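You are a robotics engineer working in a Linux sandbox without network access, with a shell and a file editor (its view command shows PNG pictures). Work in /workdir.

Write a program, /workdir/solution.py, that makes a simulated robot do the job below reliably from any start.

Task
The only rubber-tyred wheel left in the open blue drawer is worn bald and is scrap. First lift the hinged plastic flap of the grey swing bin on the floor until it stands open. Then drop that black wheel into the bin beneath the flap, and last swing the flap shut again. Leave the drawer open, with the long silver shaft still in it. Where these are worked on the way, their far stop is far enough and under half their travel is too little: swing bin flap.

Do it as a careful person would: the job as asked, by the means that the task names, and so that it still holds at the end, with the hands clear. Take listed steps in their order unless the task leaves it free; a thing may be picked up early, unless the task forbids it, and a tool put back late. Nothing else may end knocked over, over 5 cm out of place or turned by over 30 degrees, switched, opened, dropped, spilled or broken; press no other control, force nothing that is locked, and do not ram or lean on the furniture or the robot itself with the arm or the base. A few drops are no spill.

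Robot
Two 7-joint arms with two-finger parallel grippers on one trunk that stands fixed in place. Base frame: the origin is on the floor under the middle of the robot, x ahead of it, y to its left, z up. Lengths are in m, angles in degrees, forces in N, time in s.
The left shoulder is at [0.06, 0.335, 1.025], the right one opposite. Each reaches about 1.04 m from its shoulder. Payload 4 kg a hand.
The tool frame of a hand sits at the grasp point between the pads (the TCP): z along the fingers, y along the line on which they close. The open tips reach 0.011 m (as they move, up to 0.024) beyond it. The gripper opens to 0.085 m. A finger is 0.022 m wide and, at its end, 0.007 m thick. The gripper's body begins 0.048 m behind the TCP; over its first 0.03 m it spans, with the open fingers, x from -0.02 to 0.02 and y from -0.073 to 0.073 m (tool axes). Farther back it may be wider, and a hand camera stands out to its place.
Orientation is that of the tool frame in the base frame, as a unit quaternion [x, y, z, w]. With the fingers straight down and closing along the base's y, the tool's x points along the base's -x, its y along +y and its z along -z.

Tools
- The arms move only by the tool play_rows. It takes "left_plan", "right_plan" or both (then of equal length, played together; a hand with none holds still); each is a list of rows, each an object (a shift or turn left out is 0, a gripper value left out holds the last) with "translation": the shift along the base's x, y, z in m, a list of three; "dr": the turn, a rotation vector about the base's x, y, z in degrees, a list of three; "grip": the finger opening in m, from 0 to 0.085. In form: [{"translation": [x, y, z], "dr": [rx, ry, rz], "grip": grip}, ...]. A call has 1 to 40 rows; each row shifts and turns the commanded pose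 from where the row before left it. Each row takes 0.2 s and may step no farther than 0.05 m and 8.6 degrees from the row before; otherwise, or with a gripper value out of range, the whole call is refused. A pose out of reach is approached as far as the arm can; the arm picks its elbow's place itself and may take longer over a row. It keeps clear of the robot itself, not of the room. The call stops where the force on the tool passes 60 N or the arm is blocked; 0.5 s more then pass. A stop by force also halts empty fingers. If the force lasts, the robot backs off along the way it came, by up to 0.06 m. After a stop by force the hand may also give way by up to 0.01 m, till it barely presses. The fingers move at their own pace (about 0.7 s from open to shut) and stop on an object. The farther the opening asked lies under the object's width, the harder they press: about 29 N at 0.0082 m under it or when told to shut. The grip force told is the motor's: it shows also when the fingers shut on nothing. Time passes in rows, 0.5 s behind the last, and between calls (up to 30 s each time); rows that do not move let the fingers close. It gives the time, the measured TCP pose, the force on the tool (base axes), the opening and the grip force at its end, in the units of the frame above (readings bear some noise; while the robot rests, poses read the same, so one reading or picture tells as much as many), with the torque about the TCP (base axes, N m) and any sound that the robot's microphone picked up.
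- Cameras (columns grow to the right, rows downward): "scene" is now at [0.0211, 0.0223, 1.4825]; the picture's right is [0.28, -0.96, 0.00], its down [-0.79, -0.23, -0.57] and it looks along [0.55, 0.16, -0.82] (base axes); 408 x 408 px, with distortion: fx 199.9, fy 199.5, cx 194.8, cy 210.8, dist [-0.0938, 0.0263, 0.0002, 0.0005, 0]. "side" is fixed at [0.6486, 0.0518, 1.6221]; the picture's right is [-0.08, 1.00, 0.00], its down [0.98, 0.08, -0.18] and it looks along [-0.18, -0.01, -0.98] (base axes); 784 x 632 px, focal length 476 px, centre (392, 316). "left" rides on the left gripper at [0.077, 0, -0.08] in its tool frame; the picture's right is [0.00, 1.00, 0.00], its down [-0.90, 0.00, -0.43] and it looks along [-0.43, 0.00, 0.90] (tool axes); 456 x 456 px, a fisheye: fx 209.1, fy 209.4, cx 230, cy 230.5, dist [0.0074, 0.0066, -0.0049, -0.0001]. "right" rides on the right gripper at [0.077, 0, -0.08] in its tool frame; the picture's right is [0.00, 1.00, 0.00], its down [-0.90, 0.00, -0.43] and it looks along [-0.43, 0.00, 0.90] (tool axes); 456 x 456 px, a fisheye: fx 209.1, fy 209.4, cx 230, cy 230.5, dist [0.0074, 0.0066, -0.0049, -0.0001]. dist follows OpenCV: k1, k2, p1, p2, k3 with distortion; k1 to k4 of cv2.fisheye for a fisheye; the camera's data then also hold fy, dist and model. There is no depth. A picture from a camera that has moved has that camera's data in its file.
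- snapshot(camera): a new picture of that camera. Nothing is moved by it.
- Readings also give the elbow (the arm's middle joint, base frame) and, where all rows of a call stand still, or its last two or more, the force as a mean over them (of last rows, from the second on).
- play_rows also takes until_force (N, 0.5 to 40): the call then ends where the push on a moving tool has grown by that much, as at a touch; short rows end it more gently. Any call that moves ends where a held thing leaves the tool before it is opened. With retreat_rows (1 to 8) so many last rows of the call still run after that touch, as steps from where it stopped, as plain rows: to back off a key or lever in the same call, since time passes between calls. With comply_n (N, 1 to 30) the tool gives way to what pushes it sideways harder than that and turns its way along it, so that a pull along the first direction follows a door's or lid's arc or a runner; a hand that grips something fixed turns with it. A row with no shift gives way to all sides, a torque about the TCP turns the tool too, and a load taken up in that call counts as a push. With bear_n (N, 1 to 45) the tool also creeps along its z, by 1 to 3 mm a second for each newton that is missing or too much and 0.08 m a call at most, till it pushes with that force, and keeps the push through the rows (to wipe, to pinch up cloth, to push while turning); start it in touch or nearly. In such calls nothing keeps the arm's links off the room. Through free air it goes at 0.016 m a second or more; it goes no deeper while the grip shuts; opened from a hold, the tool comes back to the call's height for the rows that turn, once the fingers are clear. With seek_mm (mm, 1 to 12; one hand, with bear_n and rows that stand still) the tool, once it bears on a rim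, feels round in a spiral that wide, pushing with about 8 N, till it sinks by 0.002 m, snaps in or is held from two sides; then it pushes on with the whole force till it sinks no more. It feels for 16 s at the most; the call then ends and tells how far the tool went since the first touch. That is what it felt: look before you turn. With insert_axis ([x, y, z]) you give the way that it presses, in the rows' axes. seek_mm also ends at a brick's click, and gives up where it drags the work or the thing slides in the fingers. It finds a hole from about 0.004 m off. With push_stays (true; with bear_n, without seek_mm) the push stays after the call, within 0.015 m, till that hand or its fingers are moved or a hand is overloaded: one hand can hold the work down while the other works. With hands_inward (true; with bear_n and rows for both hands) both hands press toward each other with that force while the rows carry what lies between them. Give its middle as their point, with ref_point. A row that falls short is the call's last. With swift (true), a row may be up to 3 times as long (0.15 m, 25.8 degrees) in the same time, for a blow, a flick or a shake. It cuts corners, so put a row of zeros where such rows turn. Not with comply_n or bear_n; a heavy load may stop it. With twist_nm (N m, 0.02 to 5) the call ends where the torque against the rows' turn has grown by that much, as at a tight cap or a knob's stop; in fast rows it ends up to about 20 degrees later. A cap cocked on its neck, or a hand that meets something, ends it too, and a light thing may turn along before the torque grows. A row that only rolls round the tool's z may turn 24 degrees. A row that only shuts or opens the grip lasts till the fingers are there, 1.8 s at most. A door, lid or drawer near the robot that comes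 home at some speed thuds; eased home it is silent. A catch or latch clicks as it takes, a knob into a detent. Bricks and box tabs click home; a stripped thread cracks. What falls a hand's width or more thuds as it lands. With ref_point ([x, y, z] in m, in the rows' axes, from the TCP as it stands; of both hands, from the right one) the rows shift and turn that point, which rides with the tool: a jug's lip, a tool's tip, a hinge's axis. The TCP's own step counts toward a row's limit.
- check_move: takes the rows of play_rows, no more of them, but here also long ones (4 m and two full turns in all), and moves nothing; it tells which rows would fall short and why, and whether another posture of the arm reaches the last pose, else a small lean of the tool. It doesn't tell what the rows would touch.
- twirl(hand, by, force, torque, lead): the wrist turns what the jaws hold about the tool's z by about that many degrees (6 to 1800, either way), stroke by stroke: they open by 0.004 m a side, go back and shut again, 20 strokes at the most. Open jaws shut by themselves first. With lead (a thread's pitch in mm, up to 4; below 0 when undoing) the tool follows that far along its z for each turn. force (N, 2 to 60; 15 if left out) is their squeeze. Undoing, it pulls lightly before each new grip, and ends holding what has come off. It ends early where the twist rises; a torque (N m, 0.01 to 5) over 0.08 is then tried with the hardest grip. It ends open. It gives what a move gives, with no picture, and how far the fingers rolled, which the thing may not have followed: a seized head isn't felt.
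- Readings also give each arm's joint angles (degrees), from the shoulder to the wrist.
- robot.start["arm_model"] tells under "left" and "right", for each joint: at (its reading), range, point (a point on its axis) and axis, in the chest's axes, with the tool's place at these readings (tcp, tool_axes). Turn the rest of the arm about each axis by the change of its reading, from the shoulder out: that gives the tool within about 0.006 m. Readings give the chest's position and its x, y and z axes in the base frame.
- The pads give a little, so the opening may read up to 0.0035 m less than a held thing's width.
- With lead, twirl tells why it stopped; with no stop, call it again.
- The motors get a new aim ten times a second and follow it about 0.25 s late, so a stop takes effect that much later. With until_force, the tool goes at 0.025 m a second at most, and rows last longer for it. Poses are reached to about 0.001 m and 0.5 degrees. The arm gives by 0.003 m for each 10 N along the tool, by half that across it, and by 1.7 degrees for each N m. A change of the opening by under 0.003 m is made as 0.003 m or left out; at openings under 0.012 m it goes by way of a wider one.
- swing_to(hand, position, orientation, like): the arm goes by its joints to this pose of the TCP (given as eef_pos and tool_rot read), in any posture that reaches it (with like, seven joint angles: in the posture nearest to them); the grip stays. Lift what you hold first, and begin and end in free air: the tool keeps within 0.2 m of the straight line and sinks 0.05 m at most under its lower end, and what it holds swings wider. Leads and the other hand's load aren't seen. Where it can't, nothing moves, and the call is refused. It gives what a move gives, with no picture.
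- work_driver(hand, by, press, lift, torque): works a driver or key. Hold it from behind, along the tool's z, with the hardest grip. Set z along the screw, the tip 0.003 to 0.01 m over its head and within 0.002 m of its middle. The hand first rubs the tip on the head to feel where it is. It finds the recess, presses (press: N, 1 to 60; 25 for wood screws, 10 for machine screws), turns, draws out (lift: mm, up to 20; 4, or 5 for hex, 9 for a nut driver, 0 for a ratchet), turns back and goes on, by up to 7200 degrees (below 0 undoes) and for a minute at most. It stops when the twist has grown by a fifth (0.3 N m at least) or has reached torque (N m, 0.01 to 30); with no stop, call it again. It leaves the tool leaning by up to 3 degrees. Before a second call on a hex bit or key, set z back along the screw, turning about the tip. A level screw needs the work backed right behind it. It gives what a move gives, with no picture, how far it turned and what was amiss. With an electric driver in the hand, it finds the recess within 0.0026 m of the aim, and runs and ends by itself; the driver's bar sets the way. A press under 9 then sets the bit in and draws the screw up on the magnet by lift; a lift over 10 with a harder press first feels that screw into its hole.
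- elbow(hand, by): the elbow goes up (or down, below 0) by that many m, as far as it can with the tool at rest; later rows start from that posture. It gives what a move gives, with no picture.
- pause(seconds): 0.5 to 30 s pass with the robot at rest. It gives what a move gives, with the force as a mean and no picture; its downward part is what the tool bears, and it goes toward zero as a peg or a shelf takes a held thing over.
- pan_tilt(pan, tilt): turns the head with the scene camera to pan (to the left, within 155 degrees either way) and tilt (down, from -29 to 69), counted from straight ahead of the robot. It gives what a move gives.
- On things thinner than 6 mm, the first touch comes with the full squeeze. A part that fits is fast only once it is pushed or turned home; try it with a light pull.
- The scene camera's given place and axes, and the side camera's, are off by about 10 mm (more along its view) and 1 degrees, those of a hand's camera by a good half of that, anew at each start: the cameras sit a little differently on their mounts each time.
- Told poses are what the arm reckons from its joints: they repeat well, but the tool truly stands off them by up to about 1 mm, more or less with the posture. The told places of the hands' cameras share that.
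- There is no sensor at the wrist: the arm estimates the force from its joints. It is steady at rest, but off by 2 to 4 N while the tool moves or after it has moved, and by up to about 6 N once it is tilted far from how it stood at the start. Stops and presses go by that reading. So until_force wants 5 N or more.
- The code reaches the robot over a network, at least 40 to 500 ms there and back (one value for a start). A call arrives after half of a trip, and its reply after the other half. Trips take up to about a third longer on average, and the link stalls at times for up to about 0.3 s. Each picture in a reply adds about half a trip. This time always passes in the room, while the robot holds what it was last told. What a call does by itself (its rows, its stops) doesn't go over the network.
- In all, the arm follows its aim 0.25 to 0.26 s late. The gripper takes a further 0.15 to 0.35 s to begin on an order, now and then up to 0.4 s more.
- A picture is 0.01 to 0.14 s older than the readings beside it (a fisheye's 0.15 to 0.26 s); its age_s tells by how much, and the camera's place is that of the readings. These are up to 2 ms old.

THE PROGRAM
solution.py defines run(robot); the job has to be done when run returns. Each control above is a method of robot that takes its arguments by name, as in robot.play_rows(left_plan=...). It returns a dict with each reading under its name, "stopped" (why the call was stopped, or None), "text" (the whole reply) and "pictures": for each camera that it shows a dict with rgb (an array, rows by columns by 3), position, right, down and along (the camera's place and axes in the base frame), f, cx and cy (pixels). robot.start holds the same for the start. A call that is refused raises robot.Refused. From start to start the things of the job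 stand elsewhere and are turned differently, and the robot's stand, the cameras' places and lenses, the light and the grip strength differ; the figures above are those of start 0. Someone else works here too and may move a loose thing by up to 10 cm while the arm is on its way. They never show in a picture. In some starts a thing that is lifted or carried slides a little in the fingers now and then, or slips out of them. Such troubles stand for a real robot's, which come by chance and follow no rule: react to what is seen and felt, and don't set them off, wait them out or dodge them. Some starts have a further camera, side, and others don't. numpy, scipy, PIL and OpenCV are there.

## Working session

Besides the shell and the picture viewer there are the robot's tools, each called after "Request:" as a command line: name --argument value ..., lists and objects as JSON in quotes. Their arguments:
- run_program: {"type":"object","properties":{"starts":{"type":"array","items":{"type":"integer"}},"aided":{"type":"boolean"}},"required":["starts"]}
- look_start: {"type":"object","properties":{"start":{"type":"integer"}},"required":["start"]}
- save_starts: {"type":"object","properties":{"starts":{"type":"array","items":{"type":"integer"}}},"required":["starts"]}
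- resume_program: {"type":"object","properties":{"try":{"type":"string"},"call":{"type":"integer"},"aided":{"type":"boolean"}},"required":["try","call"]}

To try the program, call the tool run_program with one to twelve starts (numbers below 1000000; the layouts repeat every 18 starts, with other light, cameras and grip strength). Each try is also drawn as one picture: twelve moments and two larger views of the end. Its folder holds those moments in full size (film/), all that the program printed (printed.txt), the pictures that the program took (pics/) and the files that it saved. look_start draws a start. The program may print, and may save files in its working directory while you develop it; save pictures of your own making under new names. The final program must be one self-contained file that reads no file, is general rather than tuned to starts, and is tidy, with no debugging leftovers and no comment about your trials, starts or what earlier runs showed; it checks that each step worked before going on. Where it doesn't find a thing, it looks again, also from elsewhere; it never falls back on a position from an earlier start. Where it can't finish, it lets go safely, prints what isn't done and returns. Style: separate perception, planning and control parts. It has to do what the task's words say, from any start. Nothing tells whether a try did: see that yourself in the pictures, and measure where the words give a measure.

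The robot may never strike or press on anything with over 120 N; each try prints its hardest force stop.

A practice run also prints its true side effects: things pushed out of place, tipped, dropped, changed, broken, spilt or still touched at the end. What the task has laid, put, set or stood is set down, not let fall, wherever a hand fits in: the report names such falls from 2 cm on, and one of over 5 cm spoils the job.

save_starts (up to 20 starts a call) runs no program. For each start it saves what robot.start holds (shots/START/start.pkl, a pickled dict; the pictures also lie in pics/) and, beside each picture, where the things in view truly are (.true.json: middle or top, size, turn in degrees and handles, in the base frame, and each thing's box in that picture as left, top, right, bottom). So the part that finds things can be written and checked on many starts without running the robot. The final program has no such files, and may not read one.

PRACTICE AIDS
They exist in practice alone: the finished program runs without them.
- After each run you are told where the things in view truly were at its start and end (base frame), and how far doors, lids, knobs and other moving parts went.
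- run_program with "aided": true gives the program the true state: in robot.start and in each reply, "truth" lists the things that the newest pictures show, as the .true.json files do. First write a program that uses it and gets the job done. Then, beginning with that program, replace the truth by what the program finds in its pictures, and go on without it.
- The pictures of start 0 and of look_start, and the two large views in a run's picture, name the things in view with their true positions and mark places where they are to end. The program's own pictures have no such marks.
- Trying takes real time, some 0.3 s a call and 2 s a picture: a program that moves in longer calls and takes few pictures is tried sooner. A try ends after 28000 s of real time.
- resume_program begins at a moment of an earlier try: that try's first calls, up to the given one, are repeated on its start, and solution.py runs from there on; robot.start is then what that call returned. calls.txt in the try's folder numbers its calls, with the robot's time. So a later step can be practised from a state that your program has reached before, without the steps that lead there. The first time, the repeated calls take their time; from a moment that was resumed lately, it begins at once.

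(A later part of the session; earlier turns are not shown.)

Request:
run_program --starts '[7,8,9,10,11,12]' --aided true

```text
start 7: the program ran to its end; ended at 342 s after 154 calls; force stops 0; side effects: none; picture: runs/008_start7/film.png
truly, at the start (base frame, m): swing bin flap middle [0.501, 0.225, 0.456], turned to 0.0 degrees (shut 0.0, open -62.0); bald wheel middle [0.724, -0.309, 0.702], turned -101.0 degrees; swing bin middle [0.5, 0.223, 0.249], turned 160.0 degrees; hex shaft middle [0.74, -0.045, 0.695], turned -90.0 degrees; wheel drawer middle [0.805, -0.145, 0.71], slid to 0.3 (shut 0.0, open 0.4)
truly, at the end (base frame, m): swing bin flap middle [0.5, 0.223, 0.456], turned to 0.5 degrees (shut 0.0, open -62.0); bald wheel middle [0.483, 0.168, 0.017], turned 1.0 degrees; swing bin middle [0.5, 0.221, 0.249], turned 161.0 degrees
truly, parts that move: swing bin flap turns from 0 (shut) to -62 (open) degrees: 0 at the start, -62 to 0.5 on the way, 0.5 at the end; wheel drawer slides from 0 (shut) to 400 (open) mm: 300 at the start, 300 to 300 on the way, 300 at the end
goal=None)
  locate_drawer[19] Drawer(0.5937,-0.1480,0.2,0.280) 90/116 0.3s
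  locate_wheel[19] Wheel[ 0.725 -0.312] 60/60 ERR [ 1.368 -2.558  0.5  ] 0.1s
  clutter 37 (array([ 0.663, -0.049]), array([0.798, 0.001])) [0.74, -0.045, 0.695]
t=233.6 cpu=35 approach Plan(right,floor,op=0.085,cost=0.21,p=[ 0.721 -0.307  0.8  ],lean=8,q=[  7.  58.   5.  59.   2.  59. -55.],goal=None)
  locate_wheel[20] Wheel[ 0.724 -0.31 ] 56/60 ERR [ 0.481 -0.709  0.5  ] 0.1s
  clutter 0  [0.74, -0.045, 0.695]
    rows right n=20  open=0.0851 F=[2.6, 0.1, -0.2] p=[0.7242, -0.3102, 0.7102]
    rows right n=1 0.055 open=0.07 F=[1.6, -0.4, 0.2] p=[0.7244, -0.31, 0.7104]
    rows right n=10  open=0.07 F=[1.4, 0.2, -1.2] p=[0.7208, -0.3047, 0.7997]
t=250.1 cpu=36 approach Plan(right,None,op=0.085,cost=0.17,p=[0.474 0.159 0.597],lean=15,q=[ 50.  71.  -0.  78.   6.  17. -11.],goal=None)
    path right 4 len 64
  follow_bin[21] Bin(0.5007,0.2214,160.8,a=61.3) 79/85 ERR 0.7 0.4 yaw 0.2 true angle -62.0 0.1s
    rows right n=19  open=0.07 F=[1.1, 0.4, -0.2] p=[0.4796, 0.1616, 0.4279]
    rows right n=1 0.085 open=0.0851 F=[0.8, 0.5, 0.7] p=[0.4796, 0.1618, 0.4282]
    TEXT play_rows heard: thud
    rows right n=12  open=0.0851 F=[1.9, 0.1, -0.3] p=[0.4749, 0.1581, 0.5971]
t=273.2 cpu=38 approach Plan(right,None,op=0.085,cost=2.42,p=[0.405 0.17  0.69 ],lean=26,q=[ 67.  57.  11. 100.   2.   0. -51.],goal=None)
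  OFF by 0.0006 m, 11.5 deg
  locate_bin[22] Bin(0.5017,0.2222,160.6,a=60.3) 101/105 ERR 1.7 1.2 yaw -0.0 true angle -61.9 3.6s
Done: drop the wheel into the bin.
t=279.9 cpu=45 approach Plan(left,flap,op=0.0,cost=0.16,p=[0.521 0.253 0.615],lean=10,q=[  8.  65.   2.  90. -12.  35. -17.],goal=-2.0)
    path right 3 len 124
    rows left n=1 0.0 open=0.0 F=[-2.3, -0.2, 2.5] p=[0.2799, 0.5896, 1.0531]
  follow_bin[23] Bin(0.4990,0.2202,160.6,a=61.9) 62/69 ERR -1.0 -0.8 yaw -0.1 true angle -61.9 0.1s
    rows left n=14  open=0.0 F=[-2.4, 1.0, 1.3] p=[0.5116, 0.2526, 0.5546]
    rows left n=18  open=0.0 F=[-1.2, 1.8, 3.7] p=[0.5239, 0.2839, 0.4941]
    TEXT play_rows heard: thud
    rows left n=9  open=0.0 F=[-1.1, 1.5, 2.4] p=[0.5338, 0.2941, 0.5511]
t=314.9 cpu=47 approach Plan(left,None,op=0.085,cost=0.13,p=[0.522 0.263 0.724],lean=9,q=[  0.  50.  -4.  98.  -9.  37. 109.],goal=None)
    rows left n=1 0.085 open=0.0851 F=[-1.5, 0.8, 1.6] p=[0.5225, 0.2626, 0.7234]
  locate_bin[24] Bin(0.5000,0.2213,160.7,a=-0.6) 150/154 ERR -0.0 0.3 yaw 0.1 true angle 0.5 3.7s
Done: swing the flap shut.

start 8: the program ran to its end; ended at 310 s after 146 calls; force stops 0; side effects: none; picture: runs/008_start8/film.png
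truly, at the start (base frame, m): swing bin flap middle [0.554, 0.349, 0.456], turned to 0.0 degrees (shut 0.0, open -62.0); bald wheel middle [0.719, -0.323, 0.702], turned -124.0 degrees; swing bin middle [0.552, 0.349, 0.249], turned 99.0 degrees; hex shaft middle [0.74, -0.045, 0.695], turned -90.0 degrees; wheel drawer middle [0.805, -0.145, 0.71], slid to 0.3 (shut 0.0, open 0.4)
truly, at the end (base frame, m): swing bin flap middle [0.553, 0.348, 0.456], turned to 0.6 degrees (shut 0.0, open -62.0); bald wheel middle [0.5, 0.328, 0.017], turned -19.0 degrees; swing bin middle [0.551, 0.348, 0.249], turned 98.0 degrees
truly, parts that move: swing bin flap turns from 0 (shut) to -62 (open) degrees: 0 at the start, -62 to 0.7 on the way, 0.6 at the end; wheel drawer slides from 0 (shut) to 400 (open) mm: 300 at the start, 300 to 300.1 on the way, 300.1 at the end
ht n=1 0.055 open=0.07 F=[1.2, -1.5, 0.4] p=[0.7181, -0.3234, 0.7101]
    rows right n=10  open=0.07 F=[0.2, 0.1, -1.9] p=[0.7156, -0.3185, 0.7997]
t=202.1 cpu=29 approach Plan(right,None,op=0.085,cost=0.55,p=[0.484 0.323 0.59 ],lean=45,q=[ 56.  81.   0.  71.  11. -18.  -7.],goal=None)
    path right 5 len 89
  follow_bin[19] Bin(0.5533,0.3475,98.3,a=61.1) 49/56 ERR 2.3 -0.5 yaw 0.3 true angle -61.8 0.1s
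    rows right n=13  open=0.07 F=[-0.9, -1.4, -0.7] p=[0.4895, 0.3336, 0.4859]
    rows right n=1 0.085 open=0.0851 F=[-0.2, -0.3, 0.2] p=[0.4896, 0.3336, 0.4862]
    TEXT play_rows heard: thud
    rows right n=8  open=0.0851 F=[-1.4, 0.3, 0.9] p=[0.4826, 0.321, 0.5905]
t=222.9 cpu=32 approach Plan(right,None,op=0.085,cost=2.39,p=[0.499 0.292 0.718],lean=20,q=[58. 69.  1. 52.  9. 41. 28.],goal=None)
  locate_bin[20] Bin(0.5531,0.3481,98.2,a=60.3) 90/105 ERR 2.1 0.1 yaw 0.1 true angle -61.7 3.1s
Done: drop the wheel into the bin.
t=231.1 cpu=37 approach Plan(left,flap,op=0.0,cost=0.15,p=[0.593 0.352 0.615],lean=10,q=[-2. 70.  0. 73.  0. 47.  2.],goal=-2.0)
    path right 3 len 108
    rows left n=1 0.0 open=0.0 F=[-0.3, -1.4, -0.1] p=[0.2799, 0.5898, 1.0533]
  follow_bin[21] None 0.1s
t=251.6 cpu=39 approach Plan(left,None,op=0.085,cost=2.34,p=[0.596 0.311 0.73 ],lean=9,q=[  10.   55.    7.   81.    2.   49. -142.],goal=None)
    rows left n=1 0.085 open=0.0851 F=[1.5, -0.1, 0.6] p=[0.5967, 0.3105, 0.73]
  OFF by 0.0005 m, 3.2 deg
  locate_bin[22] Bin(0.5522,0.3459,98.4,a=60.9) 86/100 ERR 1.2 -2.1 yaw 0.4 true angle -61.7 3.5s
t=267.2 cpu=45 approach Plan(left,flap,op=0.0,cost=0.05,p=[0.588 0.343 0.616],lean=10,q=[   5.   68.    6.   77.    1.   42. -143.],goal=-2.0)
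    rows left n=1 0.0 open=0.0 F=[1.4, -0.2, 0.5] p=[0.5967, 0.3106, 0.73]
  OFF by 0.0005 m, 3.5 deg
  follow_bin[23] Bin(0.5525,0.3465,97.9,a=62.0) 76/85 ERR 1.5 -1.5 yaw -0.2 true angle -61.7 0.1s
    rows left n=15  open=0.0 F=[-1.3, -2.7, 1.6] p=[0.5867, 0.349, 0.5552]
    rows left n=18  open=0.0 F=[-0.6, -0.9, 1.2] p=[0.62, 0.3546, 0.4929]
    TEXT play_rows heard: thud
    rows left n=9  open=0.0 F=[0.1, -0.1, 0.8] p=[0.6347, 0.3489, 0.552]
t=288.8 cpu=47 approach Plan(left,None,op=0.085,cost=0.04,p=[0.614 0.306 0.715],lean=15,q=[   9.   64.    7.   65.    1.   64. -140.],goal=None)
    rows left n=1 0.085 open=0.0851 F=[-0.1, -2.3, 0.5] p=[0.6138, 0.3066, 0.7153]
  locate_bin[24] Bin(0.5519,0.3465,98.2,a=-0.5) 147/154 ERR 0.9 -1.5 yaw 0.2 true angle 0.6 3.6s
Done: swing the flap shut.

start 9: the program ran to its end; ended at 211 s after 94 calls; force stops 0; side effects: none; picture: runs/008_start9/film.png
truly, at the start (base frame, m): swing bin flap middle [0.503, 0.346, 0.456], turned to 0.0 degrees (shut 0.0, open -62.0); bald wheel middle [0.735, -0.195, 0.702], turned 112.0 degrees; swing bin middle [0.504, 0.348, 0.249], turned -33.0 degrees
truly, at the end (base frame, m): swing bin flap middle [0.506, 0.346, 0.456], turned to 0.1 degrees (shut 0.0, open -62.0); bald wheel middle [0.565, 0.33, 0.017], turned 32.0 degrees; swing bin middle [0.508, 0.348, 0.249], turned -32.0 degrees
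truly, parts that move: swing bin flap turns from 0 (shut) to -62 (open) degrees: 0 at the start, -62 to 0.9 on the way, 0.1 at the end; wheel drawer slides from 0 (shut) to 400 (open) mm: 300 at the start, 300 to 300 on the way, 300 at the end
ne)
  locate_drawer[9] Drawer(0.6418,-0.1436,-0.0,0.280) 91/105 0.3s
  locate_wheel[9] Wheel[ 0.773 -0.313] 51/60 ERR [-0.463  1.133  0.5  ] 0.1s
  clutter 48 (array([ 0.732, -0.045]), array([ 0.847, -0.04 ])) [0.79, -0.045, 0.695]
t=112.1 cpu=17 approach Plan(right,floor,op=0.085,cost=4.15,p=[ 0.765 -0.304  0.8  ],lean=15,q=[ 12.  62.  11.  52.   4.  59. -59.],goal=None)
  locate_wheel[10] Wheel[ 0.773 -0.315] 51/60 ERR [-0.057 -1.445  0.5  ] 0.2s
  clutter 0  [0.79, -0.045, 0.695]
    rows right n=20  open=0.0851 F=[1.5, 1.1, 2.8] p=[0.7723, -0.3149, 0.7114]
    rows right n=1 0.055 open=0.0703 F=[0.4, 1.6, 2.1] p=[0.7723, -0.3147, 0.7114]
    rows right n=10  open=0.0699 F=[0.6, 0.8, 0.7] p=[0.7645, -0.3062, 0.8003]
t=131.8 cpu=17 approach Plan(right,None,op=0.085,cost=4.33,p=[0.582 0.352 0.592],lean=45,q=[ 45.  90. -14.  46.  -2.   1.  23.],goal=None)
    path right 3 len 81
  OFF by 0.0009 m, 9.2 deg
  follow_bin[11] Bin(0.5082,0.3464,328.6,a=62.0) 19/20 ERR 0.2 -1.6 yaw 0.0 true angle -61.6 0.1s
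    rows right n=9  open=0.0699 F=[0.2, 2.2, 0.6] p=[0.5898, 0.3637, 0.5177]
    rows right n=1 0.085 open=0.0851 F=[-0.2, 2.1, 1.6] p=[0.589, 0.3639, 0.5172]
    TEXT play_rows heard: thud
    rows right n=6  open=0.0851 F=[-0.6, 1.3, 0.6] p=[0.5825, 0.3518, 0.5923]
t=149.6 cpu=19 approach Plan(left,None,op=0.085,cost=2.48,p=[0.533 0.345 0.796],lean=4,q=[ -5.  42.  -3.  95.  -0.  46. -27.],goal=None)
    path right 3 len 106
  locate_bin[12] Bin(0.5055,0.3485,328.5,a=59.1) 90/106 ERR -2.5 0.5 yaw -0.1 true angle -61.6 3.3s
Done: drop the wheel into the bin.
t=163.3 cpu=28 approach Plan(left,flap,op=0.0,cost=0.10,p=[0.495 0.313 0.615],lean=10,q=[ 12.  62.   7. 100.   4.  24. -43.],goal=-2.0)
    rows left n=1 0.0 open=0.0 F=[2.5, 0.7, 2.2] p=[0.5338, 0.345, 0.7956]
  follow_bin[13] Bin(0.5047,0.3479,328.4,a=60.7) 78/89 ERR -3.3 -0.1 yaw -0.2 true angle -61.6 0.1s
    rows left n=15  open=0.0 F=[1.7, 2.0, 1.1] p=[0.4868, 0.3167, 0.5535]
    rows left n=18  open=0.0 F=[1.7, -0.1, 0.9] p=[0.4705, 0.2882, 0.4945]
    TEXT play_rows heard: thud
    rows left n=9  open=0.0 F=[0.9, 1.3, -0.5] p=[0.4713, 0.2747, 0.5522]
t=188.5 cpu=29 approach Plan(left,None,op=0.085,cost=0.09,p=[0.525 0.289 0.711],lean=12,q=[  18.   52.   10.   96.    4.   38. -104.],goal=None)
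    rows left n=1 0.085 open=0.0851 F=[2.0, 0.6, -1.4] p=[0.5246, 0.2883, 0.7114]
  locate_bin[14] Bin(0.5048,0.3476,328.6,a=-0.2) 142/154 ERR -3.2 -0.4 yaw 0.0 true angle 0.1 3.2s
Done: swing the flap shut.

start 10: the program ran to its end; ended at 217 s after 82 calls; force stops 0; side effects: none; picture: runs/008_start10/film.png
truly, at the start (base frame, m): swing bin flap middle [0.487, 0.258, 0.456], turned to 0.0 degrees (shut 0.0, open -62.0); bald wheel middle [0.774, -0.207, 0.702], turned 51.0 degrees; swing bin middle [0.485, 0.26, 0.249], turned 41.0 degrees; hex shaft middle [0.74, 0.005, 0.695], turned -90.0 degrees; wheel drawer middle [0.805, -0.095, 0.71], slid to 0.3 (shut 0.0, open 0.4)
truly, at the end (base frame, m): swing bin flap middle [0.487, 0.258, 0.456], turned to 0.4 degrees (shut 0.0, open -62.0); bald wheel middle [0.405, 0.245, 0.017], turned 148.0 degrees; swing bin middle [0.485, 0.26, 0.249], turned 41.0 degrees
truly, parts that move: swing bin flap turns from 0 (shut) to -62 (open) degrees: 0 at the start, -62 to 0.4 on the way, 0.4 at the end; wheel drawer slides from 0 (shut) to 400 (open) mm: 300 at the start, 300 to 300 on the way, 300 at the end
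0, -1.4] p=[0.6595, -0.1055, 0.9839]
  locate_drawer[7] Drawer(0.5930,-0.0959,0.2,0.278) 102/116 0.3s
  locate_wheel[7] Wheel[ 0.774 -0.207] 50/60 ERR [0.132 0.266 0.5  ] 0.1s
  clutter 81 (array([ 0.653, -0.002]), array([0.798, 0.063])) [0.74, 0.005, 0.695]
t=114.4 cpu=20 approach Plan(right,floor,op=0.085,cost=0.70,p=[ 0.764 -0.201  0.8  ],lean=15,q=[ 18.  61.   9.  53.   3.  55. -46.],goal=None)
  locate_wheel[8] Wheel[ 0.775 -0.207] 41/60 ERR [ 0.53  -0.149  0.5  ] 0.1s
  clutter 0  [0.74, 0.005, 0.695]
    rows right n=20  open=0.0852 F=[-0.5, 0.2, 0.9] p=[0.7743, -0.2067, 0.711]
    rows right n=1 0.055 open=0.0704 F=[-1.0, -1.7, 2.3] p=[0.7742, -0.207, 0.7116]
    rows right n=9  open=0.0704 F=[-1.7, -0.4, -0.7] p=[0.7648, -0.2005, 0.8]
t=134.7 cpu=21 approach Plan(right,None,op=0.085,cost=0.61,p=[0.4   0.266 0.598],lean=15,q=[ 51.  76. -12.  62.   4.  30.  33.],goal=None)
    path right 3 len 80
  follow_bin[9] Bin(0.4839,0.2598,40.8,a=63.0) 47/56 ERR -1.1 -0.2 yaw -0.6 true angle -62.0 0.1s
    rows right n=13  open=0.07 F=[-1.6, -0.2, 1.8] p=[0.3976, 0.2664, 0.4884]
    rows right n=1 0.085 open=0.0852 F=[-1.7, -0.3, 2.8] p=[0.3981, 0.267, 0.4889]
    TEXT play_rows heard: thud
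    rows right n=8  open=0.0852 F=[-1.1, 0.2, -0.5] p=[0.3978, 0.2613, 0.5971]
t=157.5 cpu=23 approach Plan(right,None,op=0.085,cost=2.37,p=[0.44  0.251 0.722],lean=11,q=[61. 70. -0. 46. 12. 61. 10.],goal=None)
  locate_bin[10] Bin(0.4864,0.2573,41.3,a=61.0) 92/105 ERR 1.4 -2.7 yaw -0.0 true angle -61.8 3.1s
Done: drop the wheel into the bin.
t=164.4 cpu=30 approach Plan(right,flap,op=0.0,cost=0.18,p=[0.484 0.219 0.611],lean=25,q=[ 59.  72.   8.  76.   1.   8. -19.],goal=-2.0)
    rows right n=1 0.0 open=0.0 F=[-0.9, -0.6, -0.5] p=[0.4398, 0.2514, 0.7215]
  follow_bin[11] Bin(0.4843,0.2587,41.3,a=61.5) 56/58 ERR -0.7 -1.3 yaw -0.0 true angle -61.8 0.1s
    rows right n=14  open=0.0 F=[-1.3, -0.8, 2.2] p=[0.502, 0.2315, 0.5554]
    rows right n=18  open=0.0 F=[-0.4, 0.5, -1.0] p=[0.5243, 0.2041, 0.4927]
    TEXT play_rows heard: thud
    rows right n=9  open=0.0 F=[-0.6, -1.0, -0.4] p=[0.5133, 0.1866, 0.5475]
t=193.2 cpu=32 approach Plan(right,None,op=0.085,cost=0.05,p=[0.42  0.222 0.708],lean=15,q=[ 62.  61.   6.  75.   2.  31. -16.],goal=None)
    rows right n=1 0.085 open=0.0848 F=[-2.1, 0.1, -1.4] p=[0.4196, 0.2219, 0.708]
  locate_bin[12] Bin(0.4854,0.2598,41.4,a=-0.2) 137/154 ERR 0.4 -0.2 yaw 0.0 true angle 0.4 3.1s
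Done: swing the flap shut.
    path right 3 len 118

start 11: the program ran to its end; ended at 197 s after 88 calls; force stops 0; side effects: none; picture: runs/008_start11/film.png
truly, at the start (base frame, m): swing bin flap middle [0.705, 0.223, 0.456], turned to 0.0 degrees (shut 0.0, open -62.0); bald wheel middle [0.779, -0.355, 0.702], turned 128.0 degrees; swing bin middle [0.703, 0.223, 0.249], turned 90.0 degrees; hex shaft middle [0.74, -0.095, 0.695], turned -90.0 degrees; wheel drawer middle [0.805, -0.195, 0.71], slid to 0.3 (shut 0.0, open 0.4)
truly, at the end (base frame, m): swing bin flap middle [0.701, 0.222, 0.456], turned to 0.7 degrees (shut 0.0, open -62.0); bald wheel middle [0.706, 0.311, 0.017], turned 101.0 degrees; swing bin middle [0.699, 0.222, 0.249], turned 89.0 degrees
truly, parts that move: swing bin flap turns from 0 (shut) to -62 (open) degrees: 0 at the start, -60.9 to 0.7 on the way, 0.7 at the end; wheel drawer slides from 0 (shut) to 400 (open) mm: 300 at the start, 300 to 300 on the way, 300 at the end; gear drawer slides from 0 (shut) to 400 (open) mm: 0 at the start, 0 to 0 on the way, 0 at the end
9.  7.],goal=None)
  locate_drawer[9] Drawer(0.5939,-0.1933,0.0,0.279) 92/112 0.3s
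  locate_wheel[9] Wheel[ 0.781 -0.354] 59/60 ERR [1.791 1.228 0.5  ] 0.1s
  clutter 49 (array([ 0.679, -0.095]), array([ 0.799, -0.09 ])) [0.74, -0.095, 0.695]
t=101.7 cpu=24 approach Plan(right,floor,op=0.085,cost=0.61,p=[ 0.772 -0.346  0.8  ],lean=15,q=[  4.  60.   2.  54.  10.  54. -48.],goal=None)
  locate_wheel[10] Wheel[ 0.78  -0.355] 51/60 ERR [ 1.064 -0.094  0.5  ] 0.1s
  clutter 0  [0.74, -0.095, 0.695]
    rows right n=20  open=0.0853 F=[-0.2, -1.0, 1.3] p=[0.7801, -0.3541, 0.7114]
    rows right n=1 0.055 open=0.0704 F=[-0.8, -0.7, 1.1] p=[0.7801, -0.3529, 0.7117]
    rows right n=9  open=0.0704 F=[-0.4, -1.0, 0.0] p=[0.7706, -0.3473, 0.799]
t=119.7 cpu=25 approach Plan(right,None,op=0.085,cost=0.49,p=[0.629 0.211 0.592],lean=45,q=[ 44.  81.   3.  70.   9. -17. -10.],goal=None)
    path right 4 len 90
  follow_bin[11] Bin(0.7029,0.2238,89.1,a=60.8) 53/60 ERR 3.9 1.8 yaw 0.2 true angle -60.9 0.1s
    rows right n=13  open=0.07 F=[0.6, 0.0, -0.3] p=[0.6371, 0.2208, 0.4872]
    rows right n=1 0.085 open=0.0853 F=[0.7, 0.4, 0.5] p=[0.6373, 0.2209, 0.4877]
    TEXT play_rows heard: thud
    rows right n=8  open=0.0853 F=[1.4, -0.1, 0.7] p=[0.6279, 0.2109, 0.5927]
t=140.5 cpu=27 approach Plan(right,None,op=0.085,cost=2.36,p=[0.607 0.188 0.704],lean=25,q=[ 52.  68.   9.  61.   9.  30. -11.],goal=None)
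    path right 3 len 46
  locate_bin[12] Bin(0.7034,0.2238,89.3,a=58.7) 86/105 ERR 4.4 1.8 yaw 0.5 true angle -60.8 3.0s
Done: drop the wheel into the bin.
t=148.2 cpu=31 approach Plan(left,flap,op=0.0,cost=0.44,p=[0.714 0.24  0.608],lean=25,q=[ -9.  73. -18.  79.  -5.  11. -38.],goal=-2.0)
    path right 3 len 121
    rows left n=1 0.0 open=0.0 F=[-0.7, 1.3, -0.9] p=[0.2797, 0.5896, 1.0533]
  follow_bin[13] Bin(0.7019,0.2229,89.1,a=59.2) 67/72 ERR 2.9 0.9 yaw 0.3 true angle -60.8 0.1s
    rows left n=14  open=0.0 F=[-1.4, 1.0, 1.0] p=[0.7331, 0.226, 0.5522]
    rows left n=18  open=0.0 F=[-1.0, 0.6, 0.7] p=[0.7642, 0.2255, 0.491]
    TEXT play_rows heard: thud
    rows left n=9  open=0.0 F=[-1.5, -0.5, -1.8] p=[0.7563, 0.2392, 0.5475]
t=180.8 cpu=33 approach Plan(left,None,op=0.085,cost=0.08,p=[0.655 0.225 0.704],lean=9,q=[  9.  58.  -4.  83.   9.  31. -33.],goal=None)
    rows left n=1 0.085 open=0.0853 F=[-1.1, -0.3, -0.2] p=[0.6546, 0.2249, 0.7042]
  locate_bin[14] Bin(0.7035,0.2222,89.1,a=-0.7) 145/154 ERR 4.5 0.2 yaw 0.3 true angle 0.7 3.2s
Done: swing the flap shut.

start 12: the program ran to its end; ended at 334 s after 134 calls; force stops 0; side effects: none; picture: runs/008_start12/film.png
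truly, at the start (base frame, m): swing bin flap middle [0.576, 0.294, 0.456], turned to 0.0 degrees (shut 0.0, open -62.0); bald wheel middle [0.733, -0.184, 0.702], turned -64.0 degrees; swing bin middle [0.577, 0.296, 0.249], turned -15.0 degrees; hex shaft middle [0.74, -0.045, 0.695], turned -90.0 degrees; wheel drawer middle [0.805, -0.145, 0.71], slid to 0.3 (shut 0.0, open 0.4)
truly, at the end (base frame, m): swing bin flap middle [0.577, 0.293, 0.456], turned to -0.6 degrees (shut 0.0, open -62.0); bald wheel middle [0.516, 0.257, 0.017], turned -99.0 degrees; swing bin middle [0.577, 0.296, 0.249], turned -15.0 degrees
truly, parts that move: swing bin flap turns from 0 (shut) to -62 (open) degrees: 0 at the start, -62 to 0.2 on the way, -0.6 at the end; wheel drawer slides from 0 (shut) to 400 (open) mm: 300 at the start, 300 to 300 on the way, 300 at the end
 60.  1.],goal=None)
  locate_drawer[17] Drawer(0.5954,-0.1447,-0.2,0.279) 83/113 0.3s
  locate_wheel[17] Wheel[ 0.734 -0.183] 59/60 ERR [1.446 0.736 0.5  ] 0.2s
  clutter 48 (array([ 0.686, -0.046]), array([ 0.801, -0.041])) [0.74, -0.045, 0.695]
t=226.6 cpu=38 approach Plan(left,floor,op=0.085,cost=1.17,p=[ 0.72  -0.166  0.797],lean=30,q=[33. 67. -4. 47. -8. 38. 22.],goal=None)
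  locate_wheel[18] Wheel[ 0.734 -0.185] 36/60 ERR [ 0.595 -1.077  0.5  ] 0.1s
  clutter 11 (array([ 0.665, -0.246]), array([ 0.731, -0.041])) [0.74, -0.045, 0.695]
    rows left n=20  open=0.0853 F=[-0.2, -1.8, -0.6] p=[0.7333, -0.1846, 0.7123]
    rows left n=1 0.055 open=0.0698 F=[-0.1, -1.1, 0.1] p=[0.7333, -0.1844, 0.7126]
    rows left n=9  open=0.0698 F=[0.3, -0.7, -2.9] p=[0.7183, -0.167, 0.7956]
t=254.2 cpu=39 approach Plan(left,None,op=0.085,cost=0.18,p=[0.6   0.363 0.597],lean=15,q=[ -9.  74.  -0.  67. -11.  52. -28.],goal=None)
    path left 4 len 74
  follow_bin[19] Bin(0.5761,0.2950,344.8,a=61.4) 61/71 ERR -1.9 -1.0 yaw -0.2 true angle -61.8 0.1s
    rows left n=19  open=0.0698 F=[-1.8, 0.3, -1.1] p=[0.5975, 0.3598, 0.4275]
    rows left n=1 0.085 open=0.0853 F=[-1.8, 0.3, -0.2] p=[0.5977, 0.3598, 0.4279]
    TEXT play_rows heard: thud
    rows left n=12  open=0.0853 F=[-1.5, 0.2, -1.0] p=[0.6003, 0.3625, 0.5966]
t=280.6 cpu=42 approach Plan(left,None,op=0.085,cost=2.37,p=[0.578 0.285 0.733],lean=4,q=[  4.  52.   2.  88.  -8.  42. -57.],goal=None)
  locate_bin[20] Bin(0.5763,0.2952,344.6,a=61.3) 90/105 ERR -0.7 -0.8 yaw -0.3 true angle -61.8 3.5s
Done: drop the wheel into the bin.
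t=288.0 cpu=50 approach Plan(left,flap,op=0.0,cost=0.09,p=[0.561 0.262 0.616],lean=10,q=[ 18.  63.   9. 100.   3.  12. -57.],goal=-2.0)
    rows left n=1 0.0 open=0.0 F=[-1.1, 0.1, -1.2] p=[0.5783, 0.2853, 0.7326]
  follow_bin[21] Bin(0.5760,0.2943,345.3,a=61.2) 82/89 ERR -1.0 -1.7 yaw 0.3 true angle -61.8 0.1s
    rows left n=15  open=0.0 F=[-0.9, 1.6, 0.2] p=[0.5666, 0.2613, 0.5552]
    rows left n=18  open=0.0 F=[0.2, -0.5, 1.6] p=[0.557, 0.2279, 0.4939]
    rows left n=9  open=0.0 F=[-0.4, 0.5, -0.5] p=[0.5488, 0.214, 0.5519]
t=314.6 cpu=52 approach Plan(left,None,op=0.085,cost=0.05,p=[0.551 0.248 0.72 ],lean=9,q=[ 24.  51.  14.  99.  -3.  30. -58.],goal=None)
    path left 3 len 21
    rows left n=1 0.085 open=0.0853 F=[-0.9, 0.1, 0.5] p=[0.5506, 0.2482, 0.7193]
  locate_bin[22] Bin(0.5759,0.2960,345.6,a=0.5) 138/154 ERR -1.1 -0.0 yaw 0.6 true angle -0.6 3.2s
Done: swing the flap shut.
```

```bash
cd /workdir; for s in 7 8 12 9; do echo ===== $s; cut -c1-200 runs/008_start$s/printed.txt | sed '/lift the flap open/q'; done
```

```text
===== 7
t=0.0 cpu=2 approach Plan(right,None,op=0.085,cost=0.12,p=[ 0.658 -0.175  0.971],lean=15,q=[ 9. 36. -5. 72. -3. 58. 34.],goal=None)
  locate_drawer[3] Drawer(0.5949,-0.1450,0.1,0.280) 101/108 0.3s
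t=20.6 cpu=4 approach Plan(right,None,op=0.085,cost=0.07,p=[0.492 0.173 0.706],lean=9,q=[44. 65. -5. 63. -2. 45. 30.],goal=None)
    path right 4 len 44
  locate_bin[4] Bin(0.5019,0.2260,160.6,a=-0.6) 146/154 ERR 1.9 3.0 yaw 0.5 true angle 0.0 0.4s
  tab signals [[0.0709, 0.0471]] None
t=30.1 cpu=6 approach Plan(right,None,op=0.085,cost=0.58,p=[0.437 0.225 0.705],lean=16,q=[ 66.  65.   9.  64.   9.  43. 110.],goal=None)
  locate_bin[5] Bin(0.5024,0.2221,160.5,a=-0.6) 143/154 ERR 2.4 -0.9 yaw 0.4 true angle 0.0 0.4s
  tab signals [[0.0709, 0.0471], [0.0568, 0.0169]] None
t=39.9 cpu=8 approach Plan(right,None,op=0.085,cost=1.04,p=[0.509 0.114 0.762],lean=20,q=[ 30.  55. -11.  78. -13.  38. 126.],goal=None)
  OFF by 0.0008 m, 3.7 deg
  locate_bin[6] Bin(0.5016,0.2245,160.4,a=-0.9) 147/154 ERR 1.6 1.5 yaw 0.3 true angle 0.0 0.4s
  tab signals [[0.0709, 0.0471], [0.0568, 0.0169], [0.06, 0.0072]] None
t=46.6 cpu=10 approach Plan(left,None,op=0.085,cost=1.19,p=[0.574 0.23  0.717],lean=16,q=[  8.  62.  -3.  69.  -0.  65. -10.],goal=None)
    path right 3 len 124
  locate_bin[7] Bin(0.4973,0.2246,160.4,a=-0.6) 138/154 ERR -2.7 1.6 yaw 0.3 true angle 0.0 0.5s
  tab signals [[0.0709, 0.0471], [0.0568, 0.0169], [0.06, 0.0072], [0.0758, 0.0496]] None
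t=64.3 cpu=12 approach Plan(left,None,op=0.085,cost=0.10,p=[0.562 0.435 0.725],lean=8,q=[ -9.  49.   3. 101.   2.  23. -22.],goal=None)
  locate_bin[8] None 0.4s
t=71.4 cpu=14 approach Plan(left,None,op=0.085,cost=0.53,p=[0.538 0.533 0.709],lean=21,q=[ -45.   56.  -14.   94.  -18.   32. -141.],goal=None)
  OFF by 0.0003 m, 3.3 deg
  locate_bin[9] None 0.4s
t=83.9 cpu=16 approach Plan(left,None,op=0.085,cost=0.71,p=[0.655 0.373 0.709],lean=21,q=[  4.  71.  -1.  51.  18.  73. -25.],goal=None)
  locate_bin[10] None 0.4s
t=96.4 cpu=18 approach Plan(left,None,op=0.085,cost=0.80,p=[0.605 0.383 0.791],lean=11,q=[ -1.  50.  -2.  80.  15.  54. 154.],goal=None)
  locate_bin[11] None 0.4s
t=132.5 cpu=20 approach Plan(left,None,op=0.085,cost=0.15,p=[0.523 0.273 0.724],lean=9,q=[ -4.  50.  -9.  98.  -2.  37. 105.],goal=None)
  locate_bin[14] Bin(0.5004,0.2249,160.5,a=-0.4) 147/154 ERR 0.4 1.9 yaw 0.3 true angle 0.0 0.4s
  tab signals [[0.0501, 0.03]] None
t=144.5 cpu=22 approach Plan(right,None,op=0.085,cost=1.15,p=[0.453 0.15  0.695],lean=21,q=[ 49.  57.  -2.  93.   0.   8. 117.],goal=None)
    path right 3 len 117
  OFF by 0.0006 m, 3.9 deg
  locate_bin[15] Bin(0.5016,0.2227,160.8,a=0.0) 132/140 ERR 1.6 -0.3 yaw 0.7 true angle 0.0 0.4s
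  tab signals [[0.0501, 0.03], [0.0292, 0.0079]] None
t=165.4 cpu=25 approach Plan(left,None,op=0.085,cost=1.27,p=[0.537 0.324 0.709],lean=21,q=[ -16.   57.   -8.   88.  -15.   48. -111.],goal=None)
    path right 3 len 114
  locate_bin[16] Bin(0.5004,0.2204,160.4,a=0.5) 130/137 ERR 0.4 -2.6 yaw 0.3 true angle 0.0 0.5s
  tab signals [[0.0501, 0.03], [0.0292, 0.0079], [0.1532, 0.0106]] 0
Done: find the drawer and the bin.
t=185.8 cpu=26 approach Plan(left,tab,op=0.085,cost=0.16,p=[0.543 0.339 0.505],lean=30,q=[-25.  88. -16.  68.  -8.  45. -42.],goal=64.0)
  follow_bin[17] Bin(0.5000,0.2229,160.6,a=-0.7) 44/60 ERR 0.0 -0.1 yaw 0.5 true angle 0.0 0.1s
    rows left n=13  open=0.0851 F=[0.2, 0.4, 0.8] p=[0.5332, 0.3188, 0.4612]
    rows left n=1 0.067 open=0.0748 F=[0.9, 2.9, 1.3] p=[0.5329, 0.3189, 0.461]
    rows left n=24  open=0.0748 F=[-1.0, 0.9, -1.0] p=[0.5217, 0.2836, 0.5636]
    rows left n=1 0.085 open=0.0851 F=[-1.8, 1.0, 2.9] p=[0.5216, 0.2834, 0.5648]
    rows left n=8  open=0.0851 F=[-2.7, 1.4, 1.4] p=[0.5118, 0.2589, 0.6056]
t=209.0 cpu=28 approach Plan(left,None,op=0.085,cost=2.38,p=[0.462 0.131 0.709],lean=26,q=[ 60.  57.  28. 100.   1.  37. -86.],goal=None)
    path left 3 len 25
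  locate_bin[18] Bin(0.4987,0.2218,160.7,a=61.0) 100/105 ERR -1.3 0.8 yaw 0.0 true angle -62.0 3.1s
Done: lift the flap open.
===== 8
t=0.0 cpu=2 approach Plan(right,None,op=0.085,cost=0.12,p=[ 0.677 -0.189  0.991],lean=12,q=[ 7. 40. -5. 61. -3. 69. 50.],goal=None)
  locate_drawer[3] Drawer(0.5928,-0.1448,-0.1,0.279) 84/106 0.3s
t=18.2 cpu=4 approach Plan(right,None,op=0.085,cost=0.12,p=[0.51  0.279 0.715],lean=16,q=[52. 71. -2. 47. -1. 46.  8.],goal=None)
    path right 4 len 45
  locate_bin[4] Bin(0.5523,0.3497,98.7,a=0.0) 143/154 ERR 0.3 0.7 yaw 0.1 true angle 0.0 0.4s
  tab signals [[0.0535, 0.0333]] None
t=27.3 cpu=6 approach Plan(left,None,op=0.085,cost=0.82,p=[0.558 0.449 0.707],lean=21,q=[-32.  61. -13.  81.  -8.  51.  13.],goal=None)
    path right 3 len 112
  locate_bin[5] Bin(0.5493,0.3470,98.6,a=-0.0) 137/141 ERR -2.7 -2.0 yaw -0.0 true angle 0.0 0.4s
  tab signals [[0.0535, 0.0333], [0.1305, 0.0814]] None
t=42.4 cpu=8 approach Plan(left,None,op=0.085,cost=0.82,p=[0.526 0.475 0.771],lean=22,q=[ -35.   50.   -9.   91.  -18.   50. -121.],goal=None)
  locate_bin[6] Bin(0.5576,0.3470,98.7,a=-0.6) 142/153 ERR 5.6 -2.0 yaw 0.0 true angle 0.0 0.4s
  tab signals [[0.0535, 0.0333], [0.1305, 0.0814], [0.0676, 0.0075]] None
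t=55.5 cpu=10 approach Plan(left,None,op=0.085,cost=1.21,p=[0.607 0.27  0.708],lean=22,q=[ 13.  67.  -2.  61.  17.  70. -35.],goal=None)
  locate_bin[7] Bin(0.5516,0.3498,98.9,a=-1.0) 126/139 ERR -0.4 0.8 yaw 0.3 true angle 0.0 0.5s
  tab signals [[0.0535, 0.0333], [0.1305, 0.0814], [0.0676, 0.0075], [0.0931, 0.0234]] None
t=65.3 cpu=12 approach Plan(left,None,op=0.085,cost=0.11,p=[0.572 0.618 0.718],lean=12,q=[ -26.   65.   -0.   60.    8.   65. -128.],goal=None)
  locate_bin[8] None 0.4s
t=75.7 cpu=14 approach Plan(left,None,op=0.085,cost=0.45,p=[0.6   0.477 0.659],lean=39,q=[  11.   79.   23.   56.   11.   69. -128.],goal=None)
  locate_bin[9] None 0.4s
t=82.1 cpu=16 approach Plan(left,None,op=0.085,cost=0.60,p=[0.504 0.731 0.708],lean=22,q=[ -52.   72.   -4.   49.  -12.   74. -108.],goal=None)
  locate_bin[10] None 0.4s
t=90.4 cpu=18 approach Plan(left,None,op=0.085,cost=0.88,p=[0.487 0.569 0.789],lean=11,q=[ -22.   40.    3.  105.   14.   29. -154.],goal=None)
  locate_bin[11] None 0.5s
t=118.4 cpu=20 approach Plan(left,None,op=0.085,cost=0.15,p=[0.546 0.301 0.721],lean=9,q=[ 14.  51.   9.  97.   4.  35. -87.],goal=None)
  locate_bin[14] Bin(0.5509,0.3469,98.4,a=-0.0) 141/154 ERR -1.1 -2.1 yaw -0.2 true angle 0.0 0.5s
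  tab signals [[0.0621, 0.0084]] 0
Done: find the drawer and the bin.
t=128.3 cpu=21 approach Plan(left,tab,op=0.085,cost=0.54,p=[0.657 0.363 0.511],lean=8,q=[ -1.  88.   7.  48. -10.  53.   0.],goal=64.0)
  follow_bin[15] Bin(0.5511,0.3486,98.6,a=1.0) 45/52 ERR -0.9 -0.4 yaw 0.0 true angle 0.0 0.1s
    rows left n=12  open=0.0851 F=[0.5, -2.2, 0.5] p=[0.6496, 0.3629, 0.4609]
    rows left n=1 0.067 open=0.0749 F=[-0.3, -2.6, 1.1] p=[0.6499, 0.3636, 0.461]
    rows left n=24  open=0.0749 F=[2.2, 0.7, -1.4] p=[0.6222, 0.3589, 0.5649]
    rows left n=1 0.085 open=0.0848 F=[-0.8, 0.0, 1.4] p=[0.6219, 0.3587, 0.5647]
    rows left n=8  open=0.0848 F=[-1.5, -0.6, 0.1] p=[0.61, 0.3586, 0.6138]
t=151.4 cpu=23 approach Plan(left,None,op=0.085,cost=2.44,p=[0.559 0.346 0.734],lean=5,q=[  0.  47.   2. 100.   2.  28. 149.],goal=None)
  locate_bin[16] Bin(0.5548,0.3482,98.0,a=60.7) 94/105 ERR 3.8 0.2 yaw -0.1 true angle -61.8 3.0s
Done: lift the flap open.
===== 12
t=0.0 cpu=2 approach Plan(right,None,op=0.085,cost=0.13,p=[ 0.695 -0.192  0.988],lean=14,q=[  3.  41. -13.  61.   4.  66.  31.],goal=None)
  locate_drawer[3] Drawer(0.5946,-0.1432,-0.3,0.278) 75/107 0.3s
t=21.1 cpu=4 approach Plan(right,None,op=0.085,cost=0.09,p=[0.536 0.229 0.716],lean=14,q=[45. 69. -8. 53.  5. 45. 25.],goal=None)
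    path right 4 len 42
  locate_bin[4] Bin(0.5788,0.2973,165.0,a=0.1) 149/154 ERR 1.8 1.3 yaw -180.0 true angle 0.0 0.4s
  tab signals [[0.0085, 0.1189]] 1
Done: find the drawer and the bin.
t=30.9 cpu=6 approach Plan(left,tab,op=0.085,cost=0.57,p=[0.555 0.208 0.511],lean=7,q=[  6.  78.  -6.  84.  -3.  20. -79.],goal=64.0)
    path right 3 len 105
  follow_bin[5] None 0.1s
t=48.2 cpu=8 approach Plan(left,None,op=0.085,cost=0.07,p=[0.557 0.257 0.721],lean=8,q=[ 18.  50.   7.  98.   4.  30. -76.],goal=None)
  locate_bin[6] Bin(0.5774,0.2972,345.4,a=0.1) 146/154 ERR 0.4 1.2 yaw 0.4 true angle 0.0 2.8s
t=54.6 cpu=12 approach Plan(left,tab,op=0.085,cost=0.43,p=[0.554 0.208 0.511],lean=7,q=[  6.  78.  -6.  84.  -3.  19. -79.],goal=64.0)
  follow_bin[7] Bin(0.5778,0.2977,345.1,a=1.1) 36/50 ERR 0.8 1.7 yaw 0.1 true angle 0.0 0.1s
    rows left n=13  open=0.0853 F=[-1.4, -0.7, 0.4] p=[0.5526, 0.2029, 0.4621]
    rows left n=1 0.067 open=0.0749 F=[-2.6, -0.6, 0.9] p=[0.5525, 0.2029, 0.4621]
    rows left n=24  open=0.0749 F=[-3.6, -2.2, -5.6] p=[0.561, 0.2336, 0.5625]
    rows left n=1 0.085 open=0.0853 F=[-1.5, -0.9, -0.4] p=[0.5609, 0.2326, 0.5622]
    rows left n=8  open=0.0853 F=[-0.5, -1.5, -1.8] p=[0.5703, 0.2719, 0.598]
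t=79.6 cpu=14 approach Plan(left,None,op=0.085,cost=2.41,p=[0.628 0.279 0.729],lean=12,q=[   2.   63.   -2.   63.   -2.   66. -107.],goal=None)
  locate_bin[8] Bin(0.5762,0.2957,345.3,a=60.6) 95/105 ERR -1.8 -0.3 yaw 0.3 true angle -61.8 2.8s
Done: lift the flap open.
===== 9
t=0.0 cpu=2 approach Plan(right,None,op=0.085,cost=0.17,p=[ 0.728 -0.11   0.986],lean=14,q=[15. 49. -3. 45. -2. 73. 29.],goal=None)
  locate_drawer[3] Drawer(0.6419,-0.1455,-0.1,0.279) 80/95 0.3s
t=20.3 cpu=4 approach Plan(right,None,op=0.085,cost=0.08,p=[0.473 0.284 0.714],lean=14,q=[54. 69. -2. 52. -1. 45. 21.],goal=None)
    path right 4 len 39
  locate_bin[4] Bin(0.5036,0.3477,147.6,a=0.4) 138/154 ERR -0.4 -0.3 yaw -179.7 true angle 0.0 0.4s
  tab signals [[0.0132, 0.0731]] 1
Done: find the drawer and the bin.
t=31.0 cpu=6 approach Plan(right,tab,op=0.085,cost=0.23,p=[0.429 0.23  0.487],lean=53,q=[ 55.  95.  -1.  84.   2. -53.   1.],goal=64.0)
    path right 5 len 98
  follow_bin[5] Bin(0.5046,0.3470,328.8,a=-0.1) 74/102 ERR 0.6 -1.0 yaw 1.5 true angle 0.0 0.1s
    rows right n=12  open=0.0851 F=[0.2, 1.5, 0.7] p=[0.4532, 0.262, 0.4571]
    rows right n=1 0.067 open=0.0752 F=[0.6, 1.9, 0.8] p=[0.4516, 0.2619, 0.4564]
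    rows right n=24  open=0.0749 F=[-0.2, -1.6, -2.3] p=[0.4698, 0.2855, 0.5621]
    rows right n=1 0.085 open=0.0851 F=[-1.1, 1.1, 1.2] p=[0.4696, 0.287, 0.5626]
    rows right n=8  open=0.0851 F=[2.6, 1.6, 0.1] p=[0.4591, 0.2708, 0.6079]
t=60.8 cpu=8 approach Plan(right,None,op=0.085,cost=2.45,p=[0.517 0.188 0.693],lean=30,q=[ 26.  70. -25.  70.  -9.  29.   2.],goal=None)
  locate_bin[6] Bin(0.5083,0.3483,328.2,a=61.7) 89/107 ERR 0.3 0.3 yaw -0.3 true angle -61.6 2.9s
Done: lift the flap open.
```

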